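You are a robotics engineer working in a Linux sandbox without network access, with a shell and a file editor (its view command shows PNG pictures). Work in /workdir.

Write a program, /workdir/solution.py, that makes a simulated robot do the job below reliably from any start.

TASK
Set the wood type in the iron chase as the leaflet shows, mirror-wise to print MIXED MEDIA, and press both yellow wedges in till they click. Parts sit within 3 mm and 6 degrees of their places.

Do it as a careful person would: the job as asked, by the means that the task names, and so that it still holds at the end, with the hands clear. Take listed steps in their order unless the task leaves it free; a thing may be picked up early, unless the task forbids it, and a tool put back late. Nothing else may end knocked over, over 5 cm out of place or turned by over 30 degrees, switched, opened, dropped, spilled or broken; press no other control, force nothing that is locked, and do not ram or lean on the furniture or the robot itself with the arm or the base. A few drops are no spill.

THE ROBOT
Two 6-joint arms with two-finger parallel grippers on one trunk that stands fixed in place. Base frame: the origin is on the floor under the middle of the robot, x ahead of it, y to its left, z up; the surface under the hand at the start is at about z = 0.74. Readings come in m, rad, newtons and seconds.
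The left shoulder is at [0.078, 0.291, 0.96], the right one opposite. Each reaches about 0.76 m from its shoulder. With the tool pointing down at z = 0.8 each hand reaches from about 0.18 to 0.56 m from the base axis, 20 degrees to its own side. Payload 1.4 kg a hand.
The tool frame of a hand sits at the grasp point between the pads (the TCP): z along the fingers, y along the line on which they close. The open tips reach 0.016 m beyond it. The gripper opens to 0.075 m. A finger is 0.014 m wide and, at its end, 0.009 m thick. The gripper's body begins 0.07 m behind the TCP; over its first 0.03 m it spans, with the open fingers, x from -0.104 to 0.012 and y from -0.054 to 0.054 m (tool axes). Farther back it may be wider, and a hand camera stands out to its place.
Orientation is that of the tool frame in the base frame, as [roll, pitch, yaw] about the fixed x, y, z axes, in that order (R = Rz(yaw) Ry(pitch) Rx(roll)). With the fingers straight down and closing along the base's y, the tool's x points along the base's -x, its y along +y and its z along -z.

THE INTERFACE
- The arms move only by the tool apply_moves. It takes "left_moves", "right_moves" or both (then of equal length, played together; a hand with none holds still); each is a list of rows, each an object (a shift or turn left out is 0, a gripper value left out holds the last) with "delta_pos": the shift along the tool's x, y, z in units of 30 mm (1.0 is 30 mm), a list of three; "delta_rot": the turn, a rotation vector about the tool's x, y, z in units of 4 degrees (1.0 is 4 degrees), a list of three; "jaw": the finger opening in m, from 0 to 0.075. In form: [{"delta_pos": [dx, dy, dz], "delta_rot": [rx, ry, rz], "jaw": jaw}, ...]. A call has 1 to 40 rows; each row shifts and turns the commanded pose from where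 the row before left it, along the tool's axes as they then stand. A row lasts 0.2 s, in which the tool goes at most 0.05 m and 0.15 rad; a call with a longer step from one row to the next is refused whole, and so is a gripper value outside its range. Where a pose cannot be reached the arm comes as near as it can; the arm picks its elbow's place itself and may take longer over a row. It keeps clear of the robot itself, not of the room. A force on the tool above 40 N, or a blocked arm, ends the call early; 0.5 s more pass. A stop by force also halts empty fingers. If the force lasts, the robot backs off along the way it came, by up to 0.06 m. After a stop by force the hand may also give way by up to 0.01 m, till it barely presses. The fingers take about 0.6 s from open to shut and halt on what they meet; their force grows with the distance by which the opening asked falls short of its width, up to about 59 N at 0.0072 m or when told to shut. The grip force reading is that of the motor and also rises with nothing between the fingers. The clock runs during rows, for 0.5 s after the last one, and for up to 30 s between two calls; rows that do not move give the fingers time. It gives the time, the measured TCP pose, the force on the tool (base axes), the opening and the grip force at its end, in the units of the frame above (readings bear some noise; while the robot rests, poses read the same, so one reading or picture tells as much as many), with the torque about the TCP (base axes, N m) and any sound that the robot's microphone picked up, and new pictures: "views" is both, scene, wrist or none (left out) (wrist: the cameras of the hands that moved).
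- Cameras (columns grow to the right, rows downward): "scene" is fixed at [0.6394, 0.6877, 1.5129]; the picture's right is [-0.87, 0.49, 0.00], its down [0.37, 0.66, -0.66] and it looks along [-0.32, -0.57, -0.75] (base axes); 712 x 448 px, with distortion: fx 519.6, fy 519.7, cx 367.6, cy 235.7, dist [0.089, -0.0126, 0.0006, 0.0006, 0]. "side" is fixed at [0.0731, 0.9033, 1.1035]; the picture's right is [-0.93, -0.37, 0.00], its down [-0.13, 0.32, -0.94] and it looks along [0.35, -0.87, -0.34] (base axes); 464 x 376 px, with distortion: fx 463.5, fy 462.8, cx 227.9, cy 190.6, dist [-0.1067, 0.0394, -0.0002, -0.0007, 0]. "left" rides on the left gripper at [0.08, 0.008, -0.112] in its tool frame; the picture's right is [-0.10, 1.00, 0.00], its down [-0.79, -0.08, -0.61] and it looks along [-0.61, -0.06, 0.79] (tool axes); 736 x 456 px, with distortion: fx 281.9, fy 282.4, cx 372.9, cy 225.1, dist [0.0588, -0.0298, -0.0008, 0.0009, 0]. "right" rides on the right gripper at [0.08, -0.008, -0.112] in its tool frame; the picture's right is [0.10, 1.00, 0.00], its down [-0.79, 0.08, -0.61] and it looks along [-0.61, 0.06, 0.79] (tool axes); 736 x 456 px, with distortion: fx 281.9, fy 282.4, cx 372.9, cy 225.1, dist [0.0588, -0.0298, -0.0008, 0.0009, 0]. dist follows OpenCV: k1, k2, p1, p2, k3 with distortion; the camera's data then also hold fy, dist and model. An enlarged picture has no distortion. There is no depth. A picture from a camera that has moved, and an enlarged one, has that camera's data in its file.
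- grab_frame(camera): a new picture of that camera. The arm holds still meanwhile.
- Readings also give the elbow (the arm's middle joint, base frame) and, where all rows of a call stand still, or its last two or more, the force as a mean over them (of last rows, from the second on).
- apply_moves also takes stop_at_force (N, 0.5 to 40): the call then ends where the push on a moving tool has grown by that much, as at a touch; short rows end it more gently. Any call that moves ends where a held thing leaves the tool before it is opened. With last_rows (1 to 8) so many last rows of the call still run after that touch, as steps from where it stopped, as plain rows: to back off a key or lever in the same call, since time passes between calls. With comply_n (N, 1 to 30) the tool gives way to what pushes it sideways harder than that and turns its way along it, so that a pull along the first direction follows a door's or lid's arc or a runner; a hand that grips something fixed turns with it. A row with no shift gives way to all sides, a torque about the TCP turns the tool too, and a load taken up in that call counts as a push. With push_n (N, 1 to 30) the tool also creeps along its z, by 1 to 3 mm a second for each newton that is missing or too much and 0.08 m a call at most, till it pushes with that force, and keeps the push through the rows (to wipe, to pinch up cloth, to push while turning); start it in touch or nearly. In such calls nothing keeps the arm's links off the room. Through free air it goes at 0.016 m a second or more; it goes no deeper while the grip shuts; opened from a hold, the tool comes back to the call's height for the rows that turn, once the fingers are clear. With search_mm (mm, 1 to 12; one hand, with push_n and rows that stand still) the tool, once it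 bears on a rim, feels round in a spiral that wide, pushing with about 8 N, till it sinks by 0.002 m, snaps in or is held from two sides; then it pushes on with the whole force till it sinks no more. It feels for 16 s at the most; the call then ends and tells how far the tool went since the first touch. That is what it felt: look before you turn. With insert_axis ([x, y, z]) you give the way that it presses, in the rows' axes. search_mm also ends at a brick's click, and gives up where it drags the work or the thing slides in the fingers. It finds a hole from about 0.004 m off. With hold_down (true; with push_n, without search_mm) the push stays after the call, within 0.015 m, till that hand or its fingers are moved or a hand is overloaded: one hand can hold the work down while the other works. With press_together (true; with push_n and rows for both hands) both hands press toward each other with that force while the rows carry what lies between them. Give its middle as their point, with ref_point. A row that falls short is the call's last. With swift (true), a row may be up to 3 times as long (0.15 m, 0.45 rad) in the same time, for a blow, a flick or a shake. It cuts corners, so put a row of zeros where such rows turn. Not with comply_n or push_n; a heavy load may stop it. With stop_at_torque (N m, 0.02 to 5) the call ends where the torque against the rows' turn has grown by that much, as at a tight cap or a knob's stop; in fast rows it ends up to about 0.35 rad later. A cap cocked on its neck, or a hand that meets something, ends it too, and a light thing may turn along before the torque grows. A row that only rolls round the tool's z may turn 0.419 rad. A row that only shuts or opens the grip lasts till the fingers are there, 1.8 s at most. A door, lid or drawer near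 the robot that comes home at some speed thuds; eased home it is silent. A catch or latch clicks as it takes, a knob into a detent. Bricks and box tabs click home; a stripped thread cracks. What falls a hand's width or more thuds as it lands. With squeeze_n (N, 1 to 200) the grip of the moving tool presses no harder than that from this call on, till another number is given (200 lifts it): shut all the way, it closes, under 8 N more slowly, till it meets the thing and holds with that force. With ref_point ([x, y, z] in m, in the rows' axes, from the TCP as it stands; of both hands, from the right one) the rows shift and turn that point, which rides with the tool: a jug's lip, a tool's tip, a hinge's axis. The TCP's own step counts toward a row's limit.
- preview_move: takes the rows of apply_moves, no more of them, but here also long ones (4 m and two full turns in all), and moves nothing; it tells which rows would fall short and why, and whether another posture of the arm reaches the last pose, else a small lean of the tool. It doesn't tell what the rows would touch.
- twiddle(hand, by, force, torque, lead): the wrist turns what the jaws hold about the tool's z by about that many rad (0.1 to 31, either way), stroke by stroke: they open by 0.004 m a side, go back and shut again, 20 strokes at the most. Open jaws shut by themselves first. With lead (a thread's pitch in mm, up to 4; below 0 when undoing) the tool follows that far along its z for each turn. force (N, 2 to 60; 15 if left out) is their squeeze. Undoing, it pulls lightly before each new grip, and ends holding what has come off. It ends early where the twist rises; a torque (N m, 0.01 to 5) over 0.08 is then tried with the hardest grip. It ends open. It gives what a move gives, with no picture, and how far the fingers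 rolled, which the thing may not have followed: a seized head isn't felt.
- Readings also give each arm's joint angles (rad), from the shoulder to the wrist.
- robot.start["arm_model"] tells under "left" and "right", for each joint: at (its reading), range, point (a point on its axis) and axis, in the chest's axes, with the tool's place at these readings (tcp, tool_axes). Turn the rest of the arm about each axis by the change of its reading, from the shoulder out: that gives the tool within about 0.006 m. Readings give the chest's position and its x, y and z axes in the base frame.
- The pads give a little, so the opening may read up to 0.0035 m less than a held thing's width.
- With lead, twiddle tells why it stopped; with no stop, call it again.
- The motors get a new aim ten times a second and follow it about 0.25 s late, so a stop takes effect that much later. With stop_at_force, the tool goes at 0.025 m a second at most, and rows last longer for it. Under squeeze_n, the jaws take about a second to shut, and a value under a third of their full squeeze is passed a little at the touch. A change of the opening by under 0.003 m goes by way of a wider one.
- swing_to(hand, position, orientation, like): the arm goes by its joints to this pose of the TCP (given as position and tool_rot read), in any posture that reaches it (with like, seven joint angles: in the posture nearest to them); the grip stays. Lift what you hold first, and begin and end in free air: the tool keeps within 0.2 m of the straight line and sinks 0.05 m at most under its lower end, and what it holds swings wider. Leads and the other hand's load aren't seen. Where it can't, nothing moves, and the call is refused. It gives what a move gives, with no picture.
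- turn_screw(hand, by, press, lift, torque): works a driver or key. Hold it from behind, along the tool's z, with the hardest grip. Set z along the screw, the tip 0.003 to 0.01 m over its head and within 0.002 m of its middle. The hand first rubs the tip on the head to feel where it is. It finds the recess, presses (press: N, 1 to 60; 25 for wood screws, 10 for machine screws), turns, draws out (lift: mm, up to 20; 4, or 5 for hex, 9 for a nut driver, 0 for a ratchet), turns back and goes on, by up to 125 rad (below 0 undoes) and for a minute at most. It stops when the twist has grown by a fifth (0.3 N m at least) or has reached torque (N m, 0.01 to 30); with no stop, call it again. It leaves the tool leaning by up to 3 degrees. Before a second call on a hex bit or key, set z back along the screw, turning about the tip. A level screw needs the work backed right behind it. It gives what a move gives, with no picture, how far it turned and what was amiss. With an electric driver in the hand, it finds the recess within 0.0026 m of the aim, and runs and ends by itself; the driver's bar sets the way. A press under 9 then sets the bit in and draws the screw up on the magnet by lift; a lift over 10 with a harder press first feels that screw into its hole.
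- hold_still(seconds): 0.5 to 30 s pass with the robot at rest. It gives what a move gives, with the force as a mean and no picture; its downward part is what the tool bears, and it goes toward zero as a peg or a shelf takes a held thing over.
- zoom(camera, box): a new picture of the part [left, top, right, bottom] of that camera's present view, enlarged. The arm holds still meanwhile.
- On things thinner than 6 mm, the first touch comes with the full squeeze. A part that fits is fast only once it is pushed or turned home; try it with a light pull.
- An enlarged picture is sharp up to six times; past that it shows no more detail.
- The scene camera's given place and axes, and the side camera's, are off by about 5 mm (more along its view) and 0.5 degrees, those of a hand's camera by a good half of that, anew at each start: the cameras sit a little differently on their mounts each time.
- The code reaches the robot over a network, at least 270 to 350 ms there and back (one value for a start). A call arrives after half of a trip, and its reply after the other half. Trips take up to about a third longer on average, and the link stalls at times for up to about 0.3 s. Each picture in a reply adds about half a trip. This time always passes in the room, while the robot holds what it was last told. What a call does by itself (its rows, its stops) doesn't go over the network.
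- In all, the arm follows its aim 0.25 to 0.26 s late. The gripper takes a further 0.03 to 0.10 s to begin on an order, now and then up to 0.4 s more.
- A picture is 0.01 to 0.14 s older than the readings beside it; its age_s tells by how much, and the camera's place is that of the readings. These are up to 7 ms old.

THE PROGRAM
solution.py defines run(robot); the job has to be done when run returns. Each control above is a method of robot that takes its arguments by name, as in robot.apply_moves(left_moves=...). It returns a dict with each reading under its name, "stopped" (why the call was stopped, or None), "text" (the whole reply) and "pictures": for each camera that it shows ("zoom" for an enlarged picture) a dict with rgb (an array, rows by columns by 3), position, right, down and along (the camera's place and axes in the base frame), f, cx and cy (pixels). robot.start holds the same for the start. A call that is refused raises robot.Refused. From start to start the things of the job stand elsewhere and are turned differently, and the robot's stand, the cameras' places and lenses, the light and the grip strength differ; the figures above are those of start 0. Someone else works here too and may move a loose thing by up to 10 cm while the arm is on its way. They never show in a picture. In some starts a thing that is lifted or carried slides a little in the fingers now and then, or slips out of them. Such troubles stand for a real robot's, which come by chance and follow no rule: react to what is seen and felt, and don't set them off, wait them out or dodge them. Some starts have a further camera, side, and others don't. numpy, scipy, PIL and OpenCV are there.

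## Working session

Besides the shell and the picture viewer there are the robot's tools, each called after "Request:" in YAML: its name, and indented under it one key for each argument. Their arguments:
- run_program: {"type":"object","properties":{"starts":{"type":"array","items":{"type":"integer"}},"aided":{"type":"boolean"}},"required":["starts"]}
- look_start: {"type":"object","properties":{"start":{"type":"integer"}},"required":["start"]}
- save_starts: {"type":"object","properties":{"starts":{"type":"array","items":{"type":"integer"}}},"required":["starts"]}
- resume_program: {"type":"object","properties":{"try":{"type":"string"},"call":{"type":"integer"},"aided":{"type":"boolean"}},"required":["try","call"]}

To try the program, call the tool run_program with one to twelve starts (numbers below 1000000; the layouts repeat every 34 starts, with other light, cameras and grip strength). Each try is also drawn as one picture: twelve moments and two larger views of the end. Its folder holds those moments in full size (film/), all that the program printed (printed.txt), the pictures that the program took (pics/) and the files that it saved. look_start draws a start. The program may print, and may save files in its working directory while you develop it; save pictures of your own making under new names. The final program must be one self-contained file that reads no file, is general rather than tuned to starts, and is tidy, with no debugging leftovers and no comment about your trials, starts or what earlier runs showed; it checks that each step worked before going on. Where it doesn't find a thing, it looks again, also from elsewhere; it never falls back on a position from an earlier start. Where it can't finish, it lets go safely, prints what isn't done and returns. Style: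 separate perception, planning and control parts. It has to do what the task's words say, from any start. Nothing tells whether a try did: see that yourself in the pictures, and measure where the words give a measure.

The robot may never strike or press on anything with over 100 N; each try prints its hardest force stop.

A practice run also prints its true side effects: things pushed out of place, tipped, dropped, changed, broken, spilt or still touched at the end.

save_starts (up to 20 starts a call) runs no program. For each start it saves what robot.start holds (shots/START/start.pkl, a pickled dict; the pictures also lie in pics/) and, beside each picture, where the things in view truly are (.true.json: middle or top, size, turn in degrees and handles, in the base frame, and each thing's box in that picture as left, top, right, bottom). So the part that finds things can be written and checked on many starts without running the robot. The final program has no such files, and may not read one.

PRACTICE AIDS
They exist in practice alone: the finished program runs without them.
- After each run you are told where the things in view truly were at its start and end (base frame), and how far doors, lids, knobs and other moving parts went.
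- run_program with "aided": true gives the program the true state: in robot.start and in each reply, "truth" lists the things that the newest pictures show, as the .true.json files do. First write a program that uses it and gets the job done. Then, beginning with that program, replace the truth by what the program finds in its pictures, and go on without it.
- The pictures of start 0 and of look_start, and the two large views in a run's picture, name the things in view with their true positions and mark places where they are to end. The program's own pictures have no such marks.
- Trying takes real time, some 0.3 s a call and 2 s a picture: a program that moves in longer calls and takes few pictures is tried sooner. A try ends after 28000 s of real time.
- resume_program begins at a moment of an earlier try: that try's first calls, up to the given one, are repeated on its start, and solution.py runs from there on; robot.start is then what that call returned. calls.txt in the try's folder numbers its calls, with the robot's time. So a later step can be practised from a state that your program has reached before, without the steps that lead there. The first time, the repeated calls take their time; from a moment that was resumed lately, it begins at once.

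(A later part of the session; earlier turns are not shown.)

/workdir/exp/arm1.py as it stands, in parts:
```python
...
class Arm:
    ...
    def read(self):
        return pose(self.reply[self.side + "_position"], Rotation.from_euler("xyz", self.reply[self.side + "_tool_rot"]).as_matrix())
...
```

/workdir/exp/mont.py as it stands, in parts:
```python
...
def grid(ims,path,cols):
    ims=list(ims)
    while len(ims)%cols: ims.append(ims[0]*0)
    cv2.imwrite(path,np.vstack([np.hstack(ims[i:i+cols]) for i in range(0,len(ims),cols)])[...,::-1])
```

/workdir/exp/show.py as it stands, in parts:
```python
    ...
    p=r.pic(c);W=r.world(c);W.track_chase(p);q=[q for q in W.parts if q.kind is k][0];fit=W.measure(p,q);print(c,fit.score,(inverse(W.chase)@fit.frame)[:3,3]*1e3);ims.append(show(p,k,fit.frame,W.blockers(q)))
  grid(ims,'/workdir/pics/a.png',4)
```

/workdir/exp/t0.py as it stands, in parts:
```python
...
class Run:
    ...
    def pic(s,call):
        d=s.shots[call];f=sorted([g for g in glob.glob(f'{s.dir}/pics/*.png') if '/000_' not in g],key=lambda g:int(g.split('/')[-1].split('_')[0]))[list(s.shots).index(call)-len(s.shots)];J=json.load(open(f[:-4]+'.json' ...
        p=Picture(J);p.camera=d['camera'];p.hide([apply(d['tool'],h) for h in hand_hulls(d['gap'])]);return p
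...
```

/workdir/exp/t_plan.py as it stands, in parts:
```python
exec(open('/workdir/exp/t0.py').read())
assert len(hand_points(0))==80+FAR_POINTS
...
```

```bash
cd /workdir; cat src/i_job.py; cat exp/dev.py
```

```text
# ======================================================================================
# Control: the job
# ======================================================================================

SURVEY = ((0.27, 0.40, 0.99, 5), (0.30, 0.10, 0.98, -10), (0.36, 0.22, 0.95, -25), (0.30, 0.0, 0.95, -30))
TILES, WIDE_VIEW = ([20, 0, 400, 236], [336, 0, 716, 236]), [70, 0, 666, 369]
SQUEEZE, LET_GO = 9 * MM, 14 * MM
PATIENCE = 24


class Setback(Exception):
    """A step has gone wrong in a way that a new look and a new plan may mend."""


class Stuck(Exception):
    """The job cannot be carried on."""


def survey_pose(side, number):
    x, y, z, yaw = SURVEY[number]
    return upright(x, SIDES[side] * y, z, SIDES[side] * yaw * DEG)


def view_for(kind):
    return WIDE_VIEW if kind is BAR else CLOSE_UP


@dataclass
class Load:
    """A part in a hand: the width that the fingers hold, and its pose in the tool's frame."""
    arm: Arm
    part: Part
    width: float
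    hold: np.ndarray

    def tool_for(self, frame):
        return frame @ inverse(self.hold)

    def grip(self):
        return Grip(inverse(self.hold), self.width, self.width + LET_GO)

    def points(self):
        """Points of the part in the tool's frame, lowered by as much as it may droop."""
        points = apply(self.hold, self.part.kind.points())
        return points + 0.2 * np.abs(points[:, :1]) * Z


class Typesetter:
    def __init__(self, robot):
        self.arms = [Arm(robot, side) for side in SIDES]
        self.world, self.load, self.clicked = None, None, set()
        self.last_seen, self.sought_in_vain = np.array([0.4, 0.0]), Counter()

    # ---- getting about ----

    def make_way_for(self, arm):
        for other in self.arms:
            if other is not arm:
                self.park(other)

    def park(self, arm):
        if arm.miss(survey_pose(arm.side, 0)) > 0.04:
            self.travel(arm, survey_pose(arm.side, 0))

    def travel(self, arm, tool, jaw=None):
        points, load = hand_points(max(arm.gap, jaw or 0)), self.load
        if load:
            points = np.vstack([points, load.points()])
        for _ in range(3):
            arm.follow(route(arm, arm.tool(), tool, points, self.world, self.world.obstacles(load and load.part)), jaw=jaw)
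            self.feel_load()
            if arm.miss(tool) < 15 * MM:
                return
            self.rise(arm, 20 * MM)
        raise Setback("the arm does not get where it should")

    def rise(self, arm, height=HOVER):
        arm.follow([raised(arm.tool(), height)], 3 * GENTLE, touching=True)

    # ---- looking ----

    def survey(self):
        """Calibrates both arms on the chase, from afar and then from close by, and takes stock of the table."""
        shots, sightings = [], []
        for arm in self.arms:
            arm.follow([survey_pose(arm.side, 0)])
        for arm in self.arms:
            for number in range(len(SURVEY)):
                if number < 2 or not any(seen.side == arm.side for seen in sightings):
                    arm.follow([survey_pose(arm.side, number)])
                    pictures = [arm.look(box) for box in (None, *TILES)]
                    shots.append((arm, arm.read_joints(), pictures))
                    sightings += arm.sighting(find_chase(pictures[0], EVERYWHERE))
            arm.follow([survey_pose(arm.side, 0)])
        if not sightings:
            raise Stuck("the chase is nowhere to be seen")
        self.adjust(shots, sightings)
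        for arm in self.arms:
            found = plan_poke(self.world, [arm], [25 * MM * Z], [], (0, 180))
            if found:
                self.make_way_for(arm)
                self.travel(arm, self.world.chase @ shift(z=50 * MM) @ found[1])
                sightings += 3 * arm.sighting(self.world.fit_chase(arm.look(WIDE_VIEW), radius=20 * MM))
        self.adjust(shots, sightings)
        for _, _, (_, *tiles) in shots:
            for picture in tiles:
                self.world.scan(picture)

    def adjust(self, shots, sightings):
        """Sets the arms' offsets by the sightings, and builds the world anew from the (arm, joints, pictures) shots."""
        offsets, frame = calibrate(sightings)
        for arm, joints, pictures in shots:
            arm.offsets = offsets[arm.side]
            for picture in pictures:
                picture.camera = forward(arm.side, joints + arm.offsets) @ arm.mount
        self.world = World(Table([pictures[0] for _, _, pictures in shots]), frame)

    def look_at(self, point, yaw=0.0, box=CLOSE_UP):
        """A picture of the table around the point, or None if no arm can take one."""
        found = viewpoint(self.world, self.arms, point, yaw)
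        if not found:
            return None
        arm, tool = found
        self.make_way_for(arm)
        self.travel(arm, tool, WIDEST)
        return arm.look(box)

    def search(self, needed):
        """Looks over the table for the missing parts, and from other sides too while the needed kind is not found."""
        world = self.world
        for yaw in (0, 60 * DEG, -60 * DEG):
            for point in lookouts(world.table, self.last_seen):
                picture = world.missing() and self.look_at(point, yaw)
                if picture:
                    world.observe(picture)
                    world.scan_fallen(picture)
            if needed not in world.missing() or any(part.kind is needed for part in world.loose()):
                self.sought_in_vain = world.missing()
                return
        raise Stuck(f"no {needed.name} is to be seen")

    def find_chase_again(self, arm, picture):
        """Tracks the chase in the picture, or else from higher up."""
        held = self.load and self.load.part
        if not self.world.track_chase(picture, held):
            self.rise(arm, 0.06)
            if not any(self.world.track_chase(arm.look(box), held) for box in (WIDE_VIEW, None)):
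                raise Setback("the chase is not where it was")

    def confirm(self, arm, part, afresh=False):
        """Measures a part from close by, afresh also its kind and its neighbours; gives how far off it was."""
        world, picture, expected = self.world, arm.look(view_for(part.kind)), part.frame
        self.last_seen, part.quality = part.middle()[:2], 0.0
        if world.beside_chase(part.middle()) < 0.04:
            world.track_chase(picture)
        if afresh:
            world.review(picture, [other for other in world.loose()
                                   if other is not part and distance(other.frame, part.frame) < 0.12])
            if not world.recognise(picture, part):
                raise Setback(f"what seemed a {part.kind.name} is something else")
        if not world.review(picture, [part]):
            world.forget(part)
            world.scan(picture)
            raise Setback(f"the {part.kind.name} is not where it was")
        return mismatch(expected, part.frame)

    def proofread(self):
        """Looks over both halves of the chase."""
        for x in (0.045, -0.045):
            picture = self.look_at(apply(self.world.chase, (x, 0, 0))[:2])
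            if picture:
                self.world.observe(picture)

    # ---- holding ----

    def feel_load(self):
        """Notices by the fingers' opening when the part in the hand has been lost."""
        load = self.load
        if load and load.arm.gap < load.width - 5.5 * MM:
            self.last_seen, self.load = load.arm.tool()[:2, 3], None
            self.world.forget(load.part)
            self.rise(load.arm, 25 * MM)
            raise Setback(f"the {load.part.kind.name} has slipped from the fingers")

    def see_load(self):
        """Measures how the part sits in the fingers, and gives the picture."""
        load = self.load
        picture = load.arm.look(view_for(load.part.kind))
        fit = fit_held(picture, load.part.kind, load.arm.tool(), load.hold, self.world.blockers(load.part))
        if fit.score > 0.55:
            load.hold = inverse(load.arm.tool()) @ fit.frame
        load.part.frame = load.arm.tool() @ load.hold
        return picture

    def take(self, plan):
        arm, part, grip = plan.arm, plan.part, plan.grip
        self.make_way_for(arm)
        self.travel(arm, raised(part.frame @ grip.tool, HOVER), grip.opening)
        moved = self.confirm(arm, part, afresh=True)
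        if moved > 14 * MM or np.isinf(taking_costs(arm, part, [grip], self.world, 1.3)[0]):
            raise Setback(f"the {part.kind.name} lies otherwise than thought")
        part.failed_grips.append(grip.tool)
        try:
            self.close_on(arm, part, grip)
        except Setback:
            arm.set_jaw(grip.opening)
            self.rise(arm)
            raise
        self.load, part.place = Load(arm, part, grip.width, squared_up(inverse(arm.tool()) @ part.frame, part.kind)), None
        self.rise(arm, CARRY)
        self.feel_load()
        self.see_load()

    def close_on(self, arm, part, grip):
        arm.settle(raised(part.frame @ grip.tool, 16 * MM), 4 * MM)
        if self.confirm(arm, part) > 8 * MM:
            raise Setback(f"the {part.kind.name} lies otherwise than thought")
        arm.settle(part.frame @ grip.tool, 2 * MM, pace=GENTLE)
        if arm.miss(part.frame @ grip.tool) > 4.5 * MM:
            raise Setback(f"the fingers do not get around the {part.kind.name}")
        if abs(arm.set_jaw(grip.width - SQUEEZE) - grip.width + 1.5 * MM) > 3 * MM:
            raise Setback(f"the fingers have missed the {part.kind.name}")

    def let_go(self):
        load = self.load
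        load.part.frame, load.part.quality, self.load = load.arm.tool() @ load.hold, 0.0, None
        self.last_seen = load.part.middle()[:2]
        load.arm.set_jaw(load.width + LET_GO)
        self.rise(load.arm)

    def put_down(self, spot):
        load, part = self.load, self.load.part
        self.travel(load.arm, raised(load.tool_for(spot), CARRY))
        self.see_load()
        load.arm.follow([raised(load.tool_for(spot), 12 * MM)], 2 * GENTLE)
        load.arm.follow([raised(load.tool_for(spot), -5 * MM)], GENTLE, touching=True)
        self.feel_load()
        self.let_go()
        stance = part.frame @ part.stance()[0]
        part.frame = shift(*stance[:2, 3], MAT_TOP) @ turn(Z, heading(stance)) @ inverse(part.stance()[0])
        self.confirm(load.arm, part)

    def unload(self):
        """Puts the part in the hand down on a free spot nearby."""
        load = self.load
        load.part.frame = load.arm.tool() @ load.hold
        spot = nearest_spot(self.world, load.arm, load.part, load.grip())
        if spot is None:
            raise Setback(f"there is no room to put the {load.part.kind.name} down")
        self.put_down(spot)

    def line_up(self, place, flip, planned):
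        """Brings the part in the hand over its place, by sight."""
        load, world = self.load, self.world
        for _ in range(4):
            self.find_chase_again(load.arm, self.see_load())
            if mismatch(load.grip().tool, planned.tool) > 5 * MM and np.isinf(
                    setting_costs(load.arm, place, flip, [load.grip()], world, load.part, 1.3)[0]):
                raise Setback(f"the {load.part.kind.name} has shifted in the fingers")
            tool = load.tool_for(world.chase @ way_in(world, place)[0] @ flip)
            seen_from = load.arm.miss(tool)
            if seen_from > 30 * MM:
                self.travel(load.arm, raised(tool, 12 * MM))
            elif seen_from > 2 * MM:
                load.arm.settle(tool, 2 * MM)
            self.feel_load()
            if seen_from < 20 * MM and load.arm.miss(tool) < 3.5 * MM:
                return
        raise Setback(f"the {load.part.kind.name} cannot be lined up with its place")

    def set_in(self, place, flip, planned):
        load, world, clicks = self.load, self.world, self.load.arm.clicks

        def tools():
            return [load.tool_for(world.chase @ frame @ flip) for frame in way_in(world, place)]

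        self.travel(load.arm, raised(tools()[0], 12 * MM))
        for _ in range(3):
            self.line_up(place, flip, planned)
            load.arm.follow(tools()[1:], GENTLE, touching=True)
            self.feel_load()
            world.track_chase(self.see_load(), load.part)
            if place.kind is WEDGE and load.arm.clicks > clicks:
                self.clicked.add(place)
            if place in self.clicked or world.is_seated(load.part, place, 8.5 * MM):
                break
            load.arm.follow([raised(load.arm.tool(), 15 * MM), tools()[0]], 2 * GENTLE, touching=True)
        else:
            raise Setback(f"the {load.part.kind.name} does not go in")
        self.let_go()
        load.part.place = place
        self.inspect(load.arm, load.part)

    def inspect(self, arm, part):
        """Checks that a part which has just been handled sits in its place, and the type around it too."""
        place, picture = part.place, arm.look(view_for(part.kind))
        self.find_chase_again(arm, picture)
        part.quality = 0.0
        self.world.review_type(picture)
        if not self.world.holder(place):
            raise Setback(f"the {part.kind.name} does not sit right")

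    # ---- pushing ----

    def poise(self, points, boxes):
        """Brings shut fingertips over the first of some points of the chase; gives the arm and a tool pose for each."""
        found = plan_poke(self.world, self.arms, points, boxes)
        if not found:
            raise Stuck("no hand reaches into the chase")
        arm, way = found
        over = shift(*points[0][:2], 42 * MM) @ way
        self.make_way_for(arm)
        self.travel(arm, raised(self.world.chase @ over, 20 * MM), 0.0)
        if arm.gap > 3 * MM and arm.set_jaw(0.0) > 3 * MM:
            raise Stuck("the fingers do not shut")
        for _ in range(2):
            self.find_chase_again(arm, arm.look(WIDE_VIEW))
            arm.settle(self.world.chase @ over, 2 * MM)
        return arm, [self.world.chase @ pose(point) @ way for point in points]

    def push_bar(self, bar):
        """Pushes the bar up against the far row."""
        lying = inverse(self.world.chase) @ bar.frame
        start = (lying[1, 3] - BAR.size[1] / 2 - BED_HALF[1]) / 2
        points = [np.array([0, y, BED_FLOOR + 5 * MM]) for y in (start, bar.place.frame[1, 3] - 17 * MM)]
        arm, (down, near) = self.poise(points, self.world.obstacles(bar))
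        arm.follow([down, pose(self.world.chase[:3, 1] * 14 * MM) @ near], GENTLE, touching=True)
        arm.follow([down, raised(down, 0.055)], 2 * GENTLE, touching=True)
        arm.set_jaw(WIDEST)
        bar.frame = self.world.chase @ bar.place.frame
        self.inspect(arm, bar)

    def press(self, wedge):
        """Presses a wedge down, harder and harder, until it clicks."""
        top = apply(inverse(self.world.chase) @ wedge.frame, WEDGE.size * Z) - 1.5 * MM * X
        arm, (touch,) = self.poise([top], chase_boxes(self.world.chase))
        clicks = arm.clicks
        for depth in (12, 22, 35, 50):
            if arm.clicks == clicks:
                arm.follow([raised(touch, -depth * MM)], GENTLE, touching=True)
        arm.follow([raised(touch, HOVER)], 3 * GENTLE, touching=True)
        if arm.clicks > clicks:
            self.clicked.add(wedge.place)
        arm.set_jaw(WIDEST)
        self.inspect(arm, wedge)

    # ---- the whole job ----

    def is_done(self, place):
        part = self.world and self.world.holder(place)
        if part and place.kind is BAR:
            beside = sum(other.row == "near" and bool(self.world.holder(other)) for other in PLACES)
            return beside > 2 or self.world.bar_gap(part) < (4 if beside else 2) * MM
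        return bool(part) and (place.kind is not WEDGE or place in self.clicked)

    def advance(self, place):
        """One step toward getting a place done."""
        world, part = self.world, self.world.holder(place)
        if part:
            return self.push_bar(part) if place.kind is BAR else self.press(part)
        if any(locked.row == place.row for locked in self.clicked if locked is not place):
            raise Stuck(f"the {place.kind.name} is amiss in a row that is locked")
        if world.missing() - self.sought_in_vain or not any(other.kind is place.kind for other in world.loose()):
            return self.search(place.kind)
        plan = plan_move(world, self.arms, place)
        if plan is None:
            raise Stuck(f"the {place.kind.name} is out of reach")
        self.take(plan)
        if plan.spot is None:
            self.set_in(place, plan.flip, plan.grip)
        else:
            self.put_down(plan.spot)
        plan.part.failed_grips.pop()

    def complete(self, places):
        """Works at the places, in their order, until a last look finds them all done."""
        most, patience = 0, PATIENCE
        while patience:
            due = [place for place in places if not self.is_done(place)]
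            try:
                if self.load:
                    self.unload()
                elif due:
                    self.advance(due[0])
                else:
                    self.proofread()
                    if all(map(self.is_done, places)):
                        return
            except Setback as setback:
                print(f"Setback: {setback}.")
            done = sum(map(self.is_done, places))
            most, patience = (done, PATIENCE) if done > most else (most, patience - 1)
        raise Stuck("the work makes no headway")

    def withdraw(self):
        """Empties the hands and takes them away from the work."""
        for _ in range(3):
            with suppress(Setback):
                if self.load:
                    self.unload()
        for arm in self.arms if self.world else []:
            with suppress(Setback):
                self.park(arm)

    def work(self):
        try:
            self.survey()
            self.complete([place for place in PLACES if place.kind is not WEDGE])
            self.complete(PLACES)
        except (Setback, Stuck) as reason:
            undone = ", ".join(f"{place.kind.name} ({place.row} row)" for place in PLACES if not self.is_done(place))
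            print(f"Stopped, since {reason}. Not done: {undone}.")
        self.withdraw()


def run(robot):
    Typesetter(robot).work()
# ---- development logging (not part of the final program) ----
import pickle, time, traceback, functools
np.set_printoptions(precision=1, suppress=True, linewidth=200)
_U = np.r_[[1e3] * 3, [1 / DEG] * 3]
_S = dict(t=0, call=0, truth=[], depth=0, ts=None, shots=[])
_F = open('log.txt', 'w')
def log(*a):
    print('#%d' % _S['call'], ' '.join(' '.join(map(str, a)).split()).replace('[ ', '[') if 'Traceback' not in str(a[0]) else a[0], file=_F, flush=True)
def _fmt(f): 
    return '(%.1f %.1f %.1f | %.1f %.1f y%.1f)' % (*f[:3, 3] * 1e3, np.arcsin(f[2, 1]) / DEG, -np.arcsin(f[2, 0]) / DEG, heading(f) / DEG)
def _true_in_chase(kind, est):
    T = _S['truth']; C = [t for t in T if t['name'] == 'iron chase'] or _S.get('lastC')
    if not C: return ''
    _S['lastC'] = C
    Cf = shift(*C[0]['centre']) @ turn(Z, C[0]['yaw'] * DEG) @ shift(z=-.008); best = None
    for t in T:
        if kind.name.lower() in t['name']:
            h = kind.size[2] + (.002 if 'block' in t['name'] else 0)
            f = inverse(Cf) @ shift(*t['centre']) @ turn(Z, t['yaw'] * DEG) @ shift(z=-h / 2)
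            d = np.linalg.norm(f[:3, 3] - est[:3, 3])
            if best is None or d < best[0]: best = (d, f, t)
    return '' if best is None else 'TRUE(%.1f %.1f %.1f | tilt %d y%.0f)' % (*best[1][:3, 3] * 1e3, best[2]['tilt'], heading(best[1]) / DEG)
def _part(part):
    w = _S['ts'].world; e = inverse(w.chase) @ part.frame
    return part.kind.name + ' inchase' + _fmt(e) + ' ' + _true_in_chase(part.kind, e)
class _Robot:
    def __init__(s, r): s.r = r; s.start = r.start; s.Refused = r.Refused; _S['truth'] = r.start.get('truth', [])
    def __getattr__(s, n):
        def f(**k):
            r = getattr(s.r, n)(**k); _S['call'] += 1; _S['t'] = r.get('time_s', _S['t'])
            if r.get('truth') and r.get('pictures'):
                T = r['truth']; _S['truth'] = T['things'] if isinstance(T, dict) else T
            if n == 'apply_moves':
                side = 'left' if 'left_moves' in k else 'right'
                extra = [l for l in r['text'].splitlines() if not l.startswith(('time_s', 'left_', 'right_', 'chest', 'truth')) and 'joints allow' not in l]
                log('. move', side[0], len(k[side + '_moves']), 'gap %.1f' % (r[side + '_finger_gap'] * 1e3), 'F', r[side + '_contact_force'], r['stopped'] or '', ' / '.join(extra)[:260])
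            return r
        return f
def _wrap(cls, name, before=None, after=None):
    orig = getattr(cls, name) if cls else globals()[name]
    @functools.wraps(orig)
    def f(*a, **k):
        if before: log(name, before(*a, **k)); _S['depth'] += 1
        try: r = orig(*a, **k)
        except (Setback, Stuck) as e:
            if not hasattr(e, 'logged'): log('!!', type(e).__name__, e); e.logged = 1
            raise
        finally:
            if before: _S['depth'] -= 1
        if after:
            t = after(r, *a, **k)
            if t: log(name, '->', t)
        return r
    setattr(cls, name, f) if cls else globals().__setitem__(name, f)
def _gd(p):
    if p is None: return 'None'
    g = p.grip; x = g.tool[:3, 0]
    return '%s %s cost %.1f pitch %+d tool(x%s y%s) open %.0f %s %s' % (p.part.kind.name, p.arm.side, p.cost, round(np.degrees(-np.arcsin(x[2]))), g.tool[:3, 0], g.tool[:3, 1], g.opening * 1e3, _fmt(p.part.frame), 'DIRECT' if p.spot is None else 'to ' + _fmt(p.spot))
def _shot(r, arm, *a, **k):
    w = _S['ts'].world
    _S['shots'].append(dict(call=_S['call'], side=arm.side, tool=arm.tool(), camera=r.camera.copy(), gap=arm.gap, truth=_S['truth'], chase=w and w.chase.copy(),
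        parts=w and [(p.kind.name, p.frame.copy(), p.quality, p.place and PLACES.index(p.place)) for p in w.parts]))
    pickle.dump(dict(shots=_S['shots'], table=w and {k: v for k, v in w.table.__dict__.items() if k != 'green'}), open('shots.pkl', 'wb'))
_wrap(None, 'plan_move', after=lambda r, *a: _gd(r))
_wrap(None, 'fit_held', after=lambda r, pic, kind, tool, hold, *a: 'score %.2f share %.2f change %s' % (r.score, r.share, to_twist(inverse(hold) @ inverse(tool) @ r.frame) * _U))
_wrap(None, 'calibrate', after=lambda r, s: '%d sightings %s %s %s' % (len(s), r[0]['left'] / DEG, r[0]['right'] / DEG, _fmt(r[1])))
_wrap(None, 'route', after=lambda r, *a: 'vias %d' % (len(r) - 1) if len(r) > 1 else '')
_wrap(Arm, 'look', after=_shot)
_wrap(Arm, 'settle', after=lambda r, arm, tool, *a, **k: '%s %s' % (r, difference(arm.tool(), tool) * _U))
_wrap(World, 'measure', after=lambda r, w, pic, part: '%s%s score %.2f share %.2f change %s' % ('SET ' * bool(part.place), part.kind.name, r.score, r.share, to_twist(inverse(part.frame) @ r.frame) * _U))
_wrap(World, 'fit_chase', after=lambda r, *a, **k: 'score %.2f share %.2f' % (r.score, r.share))
_wrap(None, 'identify', after=lambda r, *a: '%s %.2f %.2f %s' % (r[0] and r[0].name, r[1].score, r[1].share, _fmt(r[1].frame)) if r[1].score > .6 else '')
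_wrap(World, 'admit', after=lambda r, w, pic, kind, fit, *a: '%s score %.2f share %.2f %s %s' % (kind and kind.name, fit.score, fit.share, _fmt(fit.frame), 'ADDED') if w.parts and w.parts[-1].frame is fit.frame else '')
_o_tc = World.track_chase
def _tc(w, pic, held=None):
    c = w.chase; r = _o_tc(w, pic, held); log('track_chase', r, to_twist(inverse(c) @ w.chase) * _U, _part(held) if held else ''); return r
World.track_chase = _tc
for _n in ('survey', 'search', 'push_bar', 'let_go', 'put_down', 'line_up', 'press', 'proofread', 'unload'): _wrap(Typesetter, _n, before=lambda *a, **k: '')
_wrap(Typesetter, 'look_at', before=lambda s, p, *a: p * 1e3)
_wrap(Typesetter, 'take', before=lambda s, p: p.part.kind.name)
_wrap(Typesetter, 'advance', before=lambda s, p: '==== %d %s cpu %.0f' % (PLACES.index(p), p.kind.name, time.process_time()))
_wrap(Typesetter, 'set_in', before=lambda s, p, *a: _fmt(p.frame))
_wrap(Typesetter, 'inspect', after=lambda r, s, arm, part: '%s place %s' % (_part(part), part.place and part.place.frame[:2, 3] * 1e3))
_wrap(World, 'forget', after=lambda r, w, part: _part(part))
_wrap(None, 'identify_fallen', after=lambda r, pic, pt, kind, *a: '%s %.2f %.2f %s z%s' % (kind.name, r.score, r.share, _fmt(r.frame), r.frame[:3, 2]) if r.score > .55 else '')
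_o_rt = World.review_type
def _rt(w, pic):
    before = {p: p.place for p in w.parts}; _o_rt(w, pic)
    for p in w.parts:
        if before.get(p) is not p.place: log('PLACE', p.place and PLACES.index(p.place), _part(p))
World.review_type = _rt
_o_init = Typesetter.__init__
def _init(s, robot): _S['ts'] = s; _o_init(s, robot)
Typesetter.__init__ = _init
_o_run = run
_o_survey = Typesetter.survey
def _survey(s):
    _o_survey(s)
    if _S.get('resumed'): s.proofread()
Typesetter.survey = _survey
def run(robot):
    robot = _Robot(robot)
    if 'left' not in robot.start.get('pictures', {}):
        _S['resumed'] = True; robot.start = dict(robot.start, pictures={s: robot.grab_frame(camera=s)['pictures'][s] for s in SIDES})
    try: _o_run(robot)
    except Exception:
        log(traceback.format_exc()); print('CRASH', traceback.format_exc()[-300:])
    log('END cpu %.0f' % time.process_time())
```

```bash
cd /workdir; cat exp/lg.sh; ls runs/017_start10; for s in 0 4 5 10 16 17 18; do echo "== $s"; grep -c . runs/017_start$s/log.txt; grep -n '!!' runs/017_start$s/log.txt | awk '{$1=$1};1' | cut -c1-110 | head -14; done
```

```text
#!/bin/bash
# lg.sh run from to [exclude-regex]
awk -v a=$2 -v b=$3 '{n=substr($1,2)+0} n>=a && n<=b' runs/$1/log.txt | grep -vE "${4:-^ZZZ}" | sed -E 's/tool\(x.*\) open/open/; s/track_chase/tc/; s/inchase//; s/change //; s/score //; s/share //; s/ -> / /; s/letter //; s/yellow //; s/spacing //; s/measure/ms/; s/-0\.0/0/g; s/\. /  /g; s/ +/ /g' | cut -c1-${W:-170}
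calls.txt
film
film.png
log.txt
pics
printed.txt
shots.pkl
solution.py
== 0
1387
806:#331 !! Setback the yellow wedge has shifted in the fingers
841:#351 !! Setback the yellow wedge has slipped from the fingers
883:#362 !! Setback the fingers do not get around the yellow wedge
== 4
1216
407:#178 !! Setback the fingers do not get around the spacing bar
566:#248 !! Setback the letter M does not go in
972:#414 !! Setback the yellow wedge is not where it was
994:#423 !! Setback the yellow wedge is not where it was
1016:#432 !! Setback the yellow wedge is not where it was
1037:#440 !! Setback the yellow wedge is not where it was
1058:#448 !! Setback the yellow wedge is not where it was
1079:#456 !! Setback the yellow wedge is not where it was
1100:#464 !! Setback the yellow wedge is not where it was
1122:#473 !! Setback the yellow wedge is not where it was
1143:#481 !! Setback the yellow wedge is not where it was
1164:#489 !! Setback the yellow wedge is not where it was
1187:#499 !! Setback the yellow wedge is not where it was
1208:#507 !! Setback the yellow wedge is not where it was
== 5
973
852:#356 !! Setback the chase is not where it was
== 10
343
150:#54 !! Setback the fingers do not get around the letter M
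197:#73 !! Setback the letter M does not sit right
291:#114 !! Setback the letter I has shifted in the fingers
293:#114 !! Setback there is no room to put the letter I down
295:#114 !! Setback there is no room to put the letter I down
297:#114 !! Setback there is no room to put the letter I down
299:#114 !! Setback there is no room to put the letter I down
301:#114 !! Setback there is no room to put the letter I down
303:#114 !! Setback there is no room to put the letter I down
305:#114 !! Setback there is no room to put the letter I down
307:#114 !! Setback there is no room to put the letter I down
309:#114 !! Setback there is no room to put the letter I down
311:#114 !! Setback there is no room to put the letter I down
313:#114 !! Setback there is no room to put the letter I down
== 16
1783
174:#53 !! Setback what seemed a letter M is something else
== 17
653
410:#178 !! Setback the fingers do not get around the spacing bar
417:#180 !! Setback the spacing bar lies otherwise than thought
434:#191 !! Setback the fingers do not get around the spacing bar
443:#195 !! Setback the spacing bar lies otherwise than thought
459:#204 !! Setback the fingers do not get around the spacing bar
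476:#215 !! Setback the fingers do not get around the spacing bar
491:#224 !! Setback the fingers do not get around the spacing bar
510:#236 !! Setback the fingers do not get around the spacing bar
527:#246 !! Setback the fingers do not get around the spacing bar
543:#255 !! Setback the fingers do not get around the spacing bar
559:#265 !! Setback the fingers do not get around the spacing bar
577:#276 !! Setback the fingers do not get around the spacing bar
595:#287 !! Setback the fingers do not get around the spacing bar
614:#300 !! Setback the fingers do not get around the spacing bar
== 18
1413
167:#57 !! Setback the fingers do not get around the letter M
185:#66 !! Setback the fingers do not get around the letter M
485:#211 !! Setback the fingers do not get around the spacing bar
503:#222 !! Setback the fingers do not get around the spacing bar
518:#231 !! Setback the fingers do not get around the spacing bar
531:#239 !! Setback the spacing bar lies otherwise than thought
546:#248 !! Setback the fingers do not get around the spacing bar
566:#261 !! Setback the fingers do not get around the spacing bar
587:#275 !! Setback the fingers do not get around the spacing bar
604:#286 !! Setback the fingers do not get around the spacing bar
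619:#296 !! Setback the spacing bar lies otherwise than thought
708:#341 !! Setback the spacing bar does not sit right
989:#469 !! Setback the fingers do not get around the letter I
1156:#534 !! Setback the yellow wedge is not where it was
```

```bash
cd /workdir; W=190 exp/lg.sh 017_start10 40 116 | head -170
```

```text
#40 move r 6 gap 75.0 F [-8.0, 0.9, -1.0]
#41 ms E 0.88 1.00 [1 0.4 0.3 0.3 -0.4 0.1]
#41 ms red diamond 0.87 1.00 [-0.1 -1.8 -0.6 -1 0.4 -0.1]
#41 ms I 0.91 1.00 [0 0.7 0.3 0.3 0.1 -0.4]
#41 look_at [635 236.7]
#42 move r 10 gap 75.0 F [3.2, -0.8, 1.1]
#43 move l 12 gap 75.0 F [-7.1, 0.8, -1.0]
#44 ms X 0.90 1.00 [-2.2 0.1 -1.8 -0.2 -0 -0.7]
#44 ms I 0.84 1.00 [3.8 1 0.1 -0.5 0.5 1.3]
#44 admit bar 0.99 0.73 (587.8 342.6 743.4 | 1.4 -0.2 y-2.8) ADDED
#44 advance ==== 0 M cpu 128
#44 plan_move M right cost 2.9 pitch +40 open 56 (589.8 53.4 747.7 | 0 0.3 y-175.7) DIRECT
#44 take M
#45 move l 12 gap 75.0 F [4.1, 1.0, 2.2]
#46 move r 20 gap 56.1 F [-6.6, -6.5, 0.1]
#47 fit_chase 0.93 0.28
#47 tc True [3.3 0.3 1.3 0.6 -0 -0.2]
#47 ms I 0.86 0.89 [-3.6 -2.8 1.5 0.6 -0.5 -1.1]
#47 ms M 0.66 1.00 [0.1 -0.6 2.1 -0.1 0 -0.4]
#47 ms M 0.76 0.98 [3 6.7 -1 -0.4 -0.2 -0.7]
#47 identify M 0.76 0.98 (587.3 46.5 746.6 | -0.3 0.0 y-176.5)
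#47 ms M 0.76 0.98 [3 6.7 -1 -0.4 -0.2 -0.7]
#48 move r 4 gap 56.1 F [5.3, 5.3, -0.5]
#48 settle True [0.8 3.4 -0.9 0.2 -0.2 0 ]
#49 fit_chase 0.90 0.24
#49 tc True [0 -0.2 1.4 0.3 0.1 -0.1]
#49 ms M 0.67 0.94 [-0.9 2.3 0.9 -0.1 0.1 -0.2]
#50 move r 5 gap 56.1 F [2.8, 4.1, 0.8]
#51 move r 2 gap 56.1 F [1.6, 1.2, 0.1]
#52 move r 2 gap 56.1 F [-3.5, -2.6, 0.3]
#52 settle False [-0.3 -2.7 -3.7 -0.5 0.2 -0.3]
#53 move r 3 gap 56.1 F [-3.8, -2.9, 0.1]
#54 move r 4 gap 56.1 F [1.1, 1.0, -1.8]
#54 !! Setback the fingers do not get around the M
#54 advance ==== 0 M cpu 133
#54 plan_move M right cost 3.4 pitch +40 open 56 (588.4 44.2 747.5 | -0.5 0.2 y-176.6) DIRECT
#54 take M
#55 move r 2 gap 56.1 F [-4.7, -5.5, -1.3]
#56 fit_chase 0.93 0.28
#56 tc True [-0 0.4 0.2 -0 0 0.1]
#56 ms I 0.81 0.90 [-0.5 -0.6 1.9 0.1 -0.4 0.4]
#56 ms M 0.62 0.99 [1.9 -1.2 1.2 0.2 -0.2 0.1]
#56 forget M (56.8 170.7 -3.9 | -0.3 0.2 y101.4) TRUE(57.0 167.0 0.5 | tilt 0 y102)
#56 ms M 0.73 0.95 [0.6 -1.4 0.8 0.1 -0.1 0 ]
#56 identify M 0.73 0.95 (587.7 45.6 748.3 | -0.4 0.1 y-176.6)
#56 ms M 0.73 0.95 [0.6 -1.4 0.8 0.1 -0.1 0 ]
#57 move r 3 gap 56.1 F [-2.3, -2.2, 0.5]
#57 settle True [-1.4 -0.9 0.4 -0.3 0.3 -0 ]
#58 fit_chase 0.92 0.24
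#58 tc True [-0 -2 -1.8 0.1 -0.2 0.1]
#58 ms M 0.68 0.95 [1.7 -1.6 -1.9 0 -0 0.2]
#59 move r 5 gap 56.1 F [0.1, -0.1, 1.2]
#60 move r 2 gap 56.1 F [3.2, 2.1, 0.0]
#61 move r 2 gap 56.1 F [-2.4, -1.5, 2.1]
#61 settle True [0.8 1.3 0.9 0.3 -0.2 -0.1]
#62 move r 3 gap 38.6 F [-3.5, -2.5, 0.2]
#63 move r 5 gap 38.6 F [5.5, 4.5, -1.3]
#64 fit_held 0.53 0.89 [-3.4 -0.2 -0.4 0.1 0.5 0.7]
#64 set_in (76.4 30.1 5.0 | 0.0 0 y0.0)
#65 move r 16 gap 38.6 F [4.0, 1.9, -0.1]
#65 line_up
#66 fit_held 0.59 0.89 [-2.3 -0.2 -0.1 0.1 0.5 0.2]
#66 fit_chase 0.92 0.81
#66 tc True [-1.3 4.2 0.6 -0.4 -0.1 -0.2] M (69.3 19.2 40.9 | 0.1 0.3 y0.4) TRUE(69.0 19.0 40.5 | tilt 0 y0)
#67 move r 2 gap 38.6 F [-7.7, -2.4, -0.4]
#68 move r 2 gap 38.6 F [-5.2, -2.2, -1.0]
#68 settle True [-1.2 0.4 0.5 -0 0.2 0.1]
#69 move r 17 gap 38.6 F [-5.4, -0.7, 0.7]
#70 fit_held 0.82 0.44 [2.7 0.1 -5.9 0.1 -19.9 0.2]
#70 fit_chase 0.80 0.81
#70 tc True [2.3 -0.2 -2 -0.1 -0.2 -0 ] M (77.4 29.3 2.7 | -0.9 -18.2 y1.4) TRUE(76.0 29.0 8.5 | tilt 2 y1)
#70 let_go
#71 move r 3 gap 53.7 F [-0.1, 0.2, -0.4]
#72 move r 4 gap 53.7 F [0.3, 0.1, -1.7]
#73 fit_chase 0.90 0.95
#73 tc True [-2.8 -1 1.8 0 0.1 0.2]
#73 ms SET M 0.68 1.00 [-3.4 1 1.2 1.1 -14.7 -3.9]
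#73 ms SET M 0.80 0.88 [-0.6 -0.5 0.7 0 0.3 -0.1]
#73 ms SET M 0.12 0.98 [-2.8 -6.3 -0 0.7 1 -3.2]
#73 PLACE None M (73.7 30.2 2.7 | 1.8 -32.9 y-3.1) TRUE(76.0 30.0 5.5 | tilt 0 y0)
#73 !! Setback the M does not sit right
#73 advance ==== 0 M cpu 143
#73 search
#73 look_at [514.1 -37.4]
#74 move r 16 gap 74.6 F [5.9, 3.8, -0.1]
#75 fit_chase 0.90 0.82
#75 tc True [-1.4 -0.2 -0.6 -0.4 0.1 0.1]
#75 ms M 0.93 1.00 [3 0.8 0.4 -0.8 32.8 2.1]
#75 ms SET M 0.06 1.00 [1.5 16.1 0.4 0 -0.4 5.8]
#75 PLACE 0 M (76.1 30.9 4.7 | 0.4 -0.1 y-0.2) TRUE(76.0 30.0 5.5 | tilt 0 y0)
#75 ms wedge 0.90 0.65 [4.6 -0.2 -2 0.9 1.1 0.9]
#75 ms I 0.86 0.84 [3.6 1.5 -2.2 0.1 -0.1 -0 ]
#75 identify M 0.93 1.00 (514.8 -35.0 750.2 | 0.0 0.3 y-91.8)
#75 identify M 0.71 1.00 (657.7 -19.9 743.0 | 0.4 -0.8 y10.2)
#75 look_at [437.3 44.2]
#76 move r 14 gap 74.6 F [2.7, -0.7, 1.7]
#77 move l 14 gap 75.0 F [-6.4, 3.9, -1.3]
#78 fit_chase 0.94 0.83
#78 tc True [-1.2 -1.1 -0.5 -0.1 -0.6 0.1]
#78 ms SET M 0.88 0.51 [0.7 0.2 -0 0.4 -0.9 0.4]
#78 ms SET M 0.11 0.79 [18.6 19 2.6 -0.1 0.7 -5.8]
#78 identify M 0.89 0.51 (514.4 -34.6 750.0 | 0.7 -1.5 y-91.2)
#78 look_at [627.2 36.8]
#79 move l 6 gap 75.0 F [1.0, -0.7, 2.3]
#80 fit_chase 0.93 0.37
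#80 tc True [-2.5 2.9 1 0.6 0.2 0.3]
#80 ms SET M 0.86 0.95 [-0.7 -0.9 0.7 -0.6 1.2 -0 ]
#80 ms SET M 0.00 0.00 [0 0 0 0 -0 -5.]
#80 ms I 0.91 1.00 [4.9 -1.4 0.6 -1.1 0.4 0.2]
#80 identify M 0.73 1.00 (655.8 -15.5 746.7 | -0.2 -0.4 y10.4)
#80 admit M 0.73 1.00 (655.8 -15.5 746.7 | -0.2 -0.4 y10.4) ADDED
#80 advance ==== 1 I cpu 157
#80 plan_move I right cost 3.3 pitch +25 open 33 (630.4 -297.3 743.5 | -0.1 0.2 y99.6) to (448.8 -133.3 746.0 | 0.0 0 y137.8)
#80 take I
#81 move l 16 gap 75.0 F [2.6, 0.0, 1.9]
#82 move r 13 gap 33.2 F [-9.2, 0.8, -0.2]
#83 ms E 0.86 1.00 [-0.3 -0.4 0.1 0 0.2 0.1]
#83 ms red diamond 0.89 0.69 [0.9 0.7 -1.1 0.3 -0.9 0.2]
#83 ms I 0.95 1.00 [0.5 0.3 0.3 -0.1 -0.3 -0.1]
#83 identify I 0.95 1.00 (629.9 -297.0 743.9 | -0.2 -0.1 y99.6)
#83 ms I 0.95 1.00 [0.5 0.3 0.3 -0.1 -0.3 -0.1]
#84 move r 4 gap 33.2 F [-1.6, 0.5, 1.9]
#84 settle True [0.6 0 0.3 0 0.1 -0.1]
#85 ms I 0.94 1.00 [-0.5 -0.2 -0.2 -0.1 0.2 -0.1]
#86 move r 5 gap 33.2 F [1.5, 0.1, 0.3]
#86 settle True [-0.3 0.1 0.5 -0 0.4 -0 ]
#87 move r 3 gap 15.9 F [0.1, -0.7, 1.2]
#88 move r 5 gap 15.9 F [8.4, -0.4, -1.0]
#89 fit_held 0.88 0.83 [0.2 0.5 0.5 0.1 0.2 0.1]
#89 put_down
#90 move r 8 gap 15.9 F [4.1, 0.8, -0.2]
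#91 fit_held 0.92 0.83 [0 0.2 0.2 -0.1 -0.1 0.1]
#92 move r 5 gap 15.9 F [0.3, -0.7, 2.6]
#93 move r 5 gap 15.9 F [-0.5, -0.2, 3.1]
#93 let_go
#94 move r 3 gap 30.7 F [-0.2, 0.1, 0.2]
#95 move r 4 gap 30.7 F [-0.7, 0.7, -3.7]
#96 ms I 0.96 1.00 [-0.2 -0.9 -0.1 -0.4 -0.1 0.2]
#96 advance ==== 1 I cpu 161
#96 plan_move I left cost 1.1 pitch +30 open 56 (448.6 -133.7 745.9 | -0.4 -0.1 y137.6) DIRECT
#96 take I
#97 move r 12 gap 30.7 F [2.6, -0.5, 0.2]
#98 move l 20 gap 56.0 F [0.2, 0.6, -0.3]
#99 ms I 0.92 1.00 [-2.3 0.6 3.7 0.6 1.8 0.3]
#99 identify I 0.91 1.00 (449.8 -135.8 749.5 | 0.6 1.8 y137.5)
#99 ms I 0.92 1.00 [-2.3 0.6 3.7 0.6 1.8 0.3]
#100 move l 4 gap 56.0 F [1.5, -1.5, 1.5]
#100 settle True [0.2 1.6 -1.3 0.2 0.3 -0.1]
#101 ms I 0.80 1.00 [0.4 -1.4 -0 0.3 0.2 -0.5]
#102 move l 5 gap 56.0 F [1.8, -2.8, 0.6]
#102 settle True [-0.1 0.3 0.4 -0.1 0.1 -0.2]
#103 move l 3 gap 38.5 F [0.3, -0.5, -0.5]
#104 move l 5 gap 38.5 F [0.1, 0.9, -1.8]
#105 fit_held 0.71 0.86 [-1.2 -0.2 0.1 -0.2 1 -0.1]
#105 set_in (49.9 30.1 5.0 | 0.0 0 y0.0)
#106 move l 9 gap 38.5 F [-5.2, 3.1, -0.3]
#106 line_up
#107 fit_held 0.82 0.86 [0.4 -0.1 0.1 -0.1 -0 0.1]
#107 fit_chase 0.90 0.62
#107 tc True [3.2 -2.4 0.5 0.1 -0.4 -0.2] I (36.9 24.2 44.8 | 0 -0.9 y-179.3) TRUE(38.0 24.0 43.5 | tilt 3 y1)
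#108 move l 3 gap 38.5 F [2.6, -0.6, 0.8]
#108 settle True [0.5 -0.5 0.9 0.2 -0 -0.1]
#109 move l 17 gap 38.5 F [-8.2, 5.5, 4.4]
#110 fit_held 0.80 0.81 [3 1.4 -3.4 0.1 -36.1 -0.1]
#110 fit_chase 0.90 0.40
#110 tc True [2.4 -1.2 -0.2 0.2 -0.2 -0.2] I (44.4 27.7 3.4 | 2.1 -37.6 y178.9) TRUE(48.0 30.0 5.5 | tilt 4 y1)
#111 move l 14 gap 38.5 F [5.3, -1.3, -1.6]
#111 line_up
#112 fit_held 0.52 0.85 [6.2 -0 -1.4 0.1 -4.9 0 ]
#112 fit_chase 0.60 0.54
```

```bash
cd /workdir; cat exp/t0.py; cat exp/mont.py; ls runs/017_start10/pics | head -80 | tr '\n' ' '
```

```text
import glob,pickle,sys,time
sys.path.insert(0,'/workdir');from truth import things,start
for m in sorted(glob.glob('/workdir/src/*.py')): exec(open(m).read())
exec(open('/workdir/exp/mont.py').read())
np.set_printoptions(precision=1,suppress=True,linewidth=200)
U=np.r_[[1e3]*3,[1/DEG]*3]
def kind_of(name):
    for k in SMALL_KINDS+(BAR,CHASE):
        if k.name.lower() in name: return k
def true_frame(t):
    k=kind_of(t['name']);h=k.size[2]+(.002 if 'block' in t['name'] else 0)
    return shift(*t['centre'])@turn(Z,t['yaw']*DEG)@shift(z=-h/2)
def true_things(st): return [(kind_of(t['name']),true_frame(t),t) for t in things(st) if kind_of(t['name'])]
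def draw(pic,items,s=1,im=None):
    if im is None: im=cv2.resize(np.clip(255*(pic.rgb/255)**.8,0,255).astype(np.uint8),None,fx=s,fy=s,interpolation=cv2.INTER_CUBIC)
    for o,f,*c in items:
        for p in visible_edges(pic,o,f).pixel: cv2.circle(im,tuple((((p+.5)*s-.5)*16).astype(int).tolist()),12,c[0] if c else (0,255,0),-1,cv2.LINE_AA,4)
    return im
def mkpic(data,side,joints,gap,mount,offsets):
    p=Picture(data);T=forward(side,joints+offsets);p.camera=T@mount;p.hide([apply(T,h) for h in hand_hulls(gap)]);return p
def load_rec(st,use=(0,1,3,4)):
    R=pickle.load(open(f'/workdir/runs/011_start{st}/rec.pkl','rb'));s=R['start'];off,F=pickle.load(open('/tmp/cal.pkl','rb'))[st]
    M={side:find_mount(s['pictures'][side],side,s[side+'_finger_gap']).frame for side in SIDES}
    P=[[mkpic(d,v['side'],v['joints'],v['gap'],M[v['side']],off[v['side']]) for d in v['pics']] for v in R['views']]
    TH=true_things(st);C=[f for k,f,_ in TH if k is CHASE][0];G=F@inverse(C)
    return P,Table([P[i][0] for i in use]),F,[(k,G@f,t) for k,f,t in TH]
import json
from PIL import Image
KINDS={k.name:k for k in SMALL_KINDS+(BAR,)}
class Run:
    def __init__(s,name):
        s.dir=glob.glob(f'/workdir/runs/{name}')[0];D=pickle.load(open(s.dir+'/shots.pkl','rb'));s.shots={d['call']:d for d in D['shots']}
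        s.table=Table.__new__(Table);s.table.__dict__.update(D['table'] or {})
    def pic(s,call):
        d=s.shots[call];f=sorted([g for g in glob.glob(f'{s.dir}/pics/*.png') if '/000_' not in g],key=lambda g:int(g.split('/')[-1].split('_')[0]))[list(s.shots).index(call)-len(s.shots)];J=json.load(open(f[:-4]+'.json'));J['rgb']=np.array(Image.open(f).convert('RGB'))
        p=Picture(J);p.camera=d['camera'];p.hide([apply(d['tool'],h) for h in hand_hulls(d['gap'])]);return p
    def world(s,call):
        d=s.shots[call];W=World(s.table,d['chase']);W.parts=[Part(KINDS[n],f,q,None if pl is None else PLACES[pl]) for n,f,q,pl in d['parts']];return W
def draw_fit(pic,outline,frame,blockers=(),im=None):
    if im is None: im=np.clip(255*(pic.rgb/255)**.8,0,255).astype(np.uint8)
    e=visible_edges(pic,outline,frame,blockers)
    if len(e.index)<2: return im
    o,s=find_edges(pic,e,1.2);a=np.minimum(s/.6,1)*np.exp(-.5*(o/.8)**2)
    for p,v in zip(e.pixel,a): cv2.circle(im,tuple((p*16).astype(int).tolist()),22,(int(255*min(1,2-2*v)),int(255*min(1,2*v)),0),-1,cv2.LINE_AA,4)
    return im
def blockers_at(R,c):
    d=R.shots[c];W=R.world(c);bl=[q.box(-.7*MM) for q in W.parts if q.place]
    if .01<d['gap']<.041:
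        prev=[k for k in R.shots if k<c][-1];q=min(W.loose(),key=lambda q:np.linalg.norm(q.middle()-apply(R.shots[prev]['tool'],FINGERTIP)))
        bl.append(q.kind.box(d['tool']@inverse(R.shots[prev]['tool'])@q.frame,-.7*MM))
    return bl
import cv2,numpy as np
def mont(ims,path,cols=4,w=490,rot=False,labels=None):
    out=[]
    for i,im in enumerate(ims):
        h=int(w*456/736);im=cv2.resize(im,(w,h),interpolation=cv2.INTER_AREA)
        if rot: im=np.ascontiguousarray(im[::-1,::-1])
        cv2.putText(im,str(labels[i] if labels else i),(3,16),0,0.55,(255,255,0),2)
        out.append(im)
    while len(out)%cols: out.append(out[0]*0)
    cv2.imwrite(path,np.vstack([np.hstack(out[i:i+cols]) for i in range(0,len(out),cols)])[...,::-1])
def crop(im,cx,cy,r=130,s=2,grid=20):
    x0,y0=int(cx-r),int(cy-r)
    M=np.array([[s,0,-x0*s+(s-1)/2],[0,s,-y0*s+(s-1)/2]],float)
    o=cv2.warpAffine(im,M,(2*r*s,2*r*s),flags=cv2.INTER_CUBIC)
    for x in range(-(-x0//grid)*grid,x0+2*r,grid):
        cv2.line(o,((x-x0)*s,0),((x-x0)*s,6),(255,255,255),1)
        if x%(2*grid)==0: cv2.putText(o,str(x),((x-x0)*s-12,18),0,0.4,(255,255,255),1)
    for y in range(-(-y0//grid)*grid,y0+2*r,grid):
        cv2.line(o,(0,(y-y0)*s),(6,(y-y0)*s),(255,255,255),1)
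        if y%(2*grid)==0: cv2.putText(o,str(y),(8,(y-y0)*s+4),0,0.4,(255,255,255),1)
    return o
def grid(ims,path,cols):
    ims=list(ims)
    while len(ims)%cols: ims.append(ims[0]*0)
    cv2.imwrite(path,np.vstack([np.hstack(ims[i:i+cols]) for i in range(0,len(ims),cols)])[...,::-1])
000_left.json 000_left.png 000_right.json 000_right.png 000_scene.json 000_scene.png 000_side.json 000_side.png 005_left.json 005_left.png 006_zoom.json 006_zoom.png 007_zoom.json 007_zoom.png 010_left.json 010_left.png 011_zoom.json 011_zoom.png 012_zoom.json 012_zoom.png 016_right.json 016_right.png 017_zoom.json 017_zoom.png 018_zoom.json 018_zoom.png 020_right.json 020_right.png 022_zoom.json 022_zoom.png 023_zoom.json 023_zoom.png 027_zoom.json 027_zoom.png 031_zoom.json 031_zoom.png 035_zoom.json 035_zoom.png 038_zoom.json 038_zoom.png 041_zoom.json 041_zoom.png 045_zoom.json 045_zoom.png 048_zoom.json 048_zoom.png 050_zoom.json 050_zoom.png 052_zoom.json 052_zoom.png 056_zoom.json 056_zoom.png 060_zoom.json 060_zoom.png 063_zoom.json 063_zoom.png 071_zoom.json 071_zoom.png 073_zoom.json 073_zoom.png 080_zoom.json 080_zoom.png 082_zoom.json 082_zoom.png 087_zoom.json 087_zoom.png 090_zoom.json 090_zoom.png 093_zoom.json 093_zoom.png 097_zoom.json 097_zoom.png 099_zoom.json 099_zoom.png 103_zoom.json 103_zoom.png 105_zoom.json 105_zoom.png 109_zoom.json 109_zoom.png 
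```

```bash
cd /workdir; export OMP_NUM_THREADS=1 OPENBLAS_NUM_THREADS=1; rm -f pics/a.png; cat > /tmp/v.py <<'E'
exec(open('/workdir/exp/t0.py').read())
R=Run('017_start10');ims=[]
for c in (47,58,64,70,73,110):
    p=R.pic(c); im=np.clip(p.rgb,0,255).astype(np.uint8)
    cv2.putText(im,str(c),(5,25),0,.9,(255,255,0),2)
    ims.append(cv2.resize(im,(660,410)))
grid(ims,'/workdir/pics/a.png',3)
E
python3 /tmp/v.py
```

```text
(no output)
```

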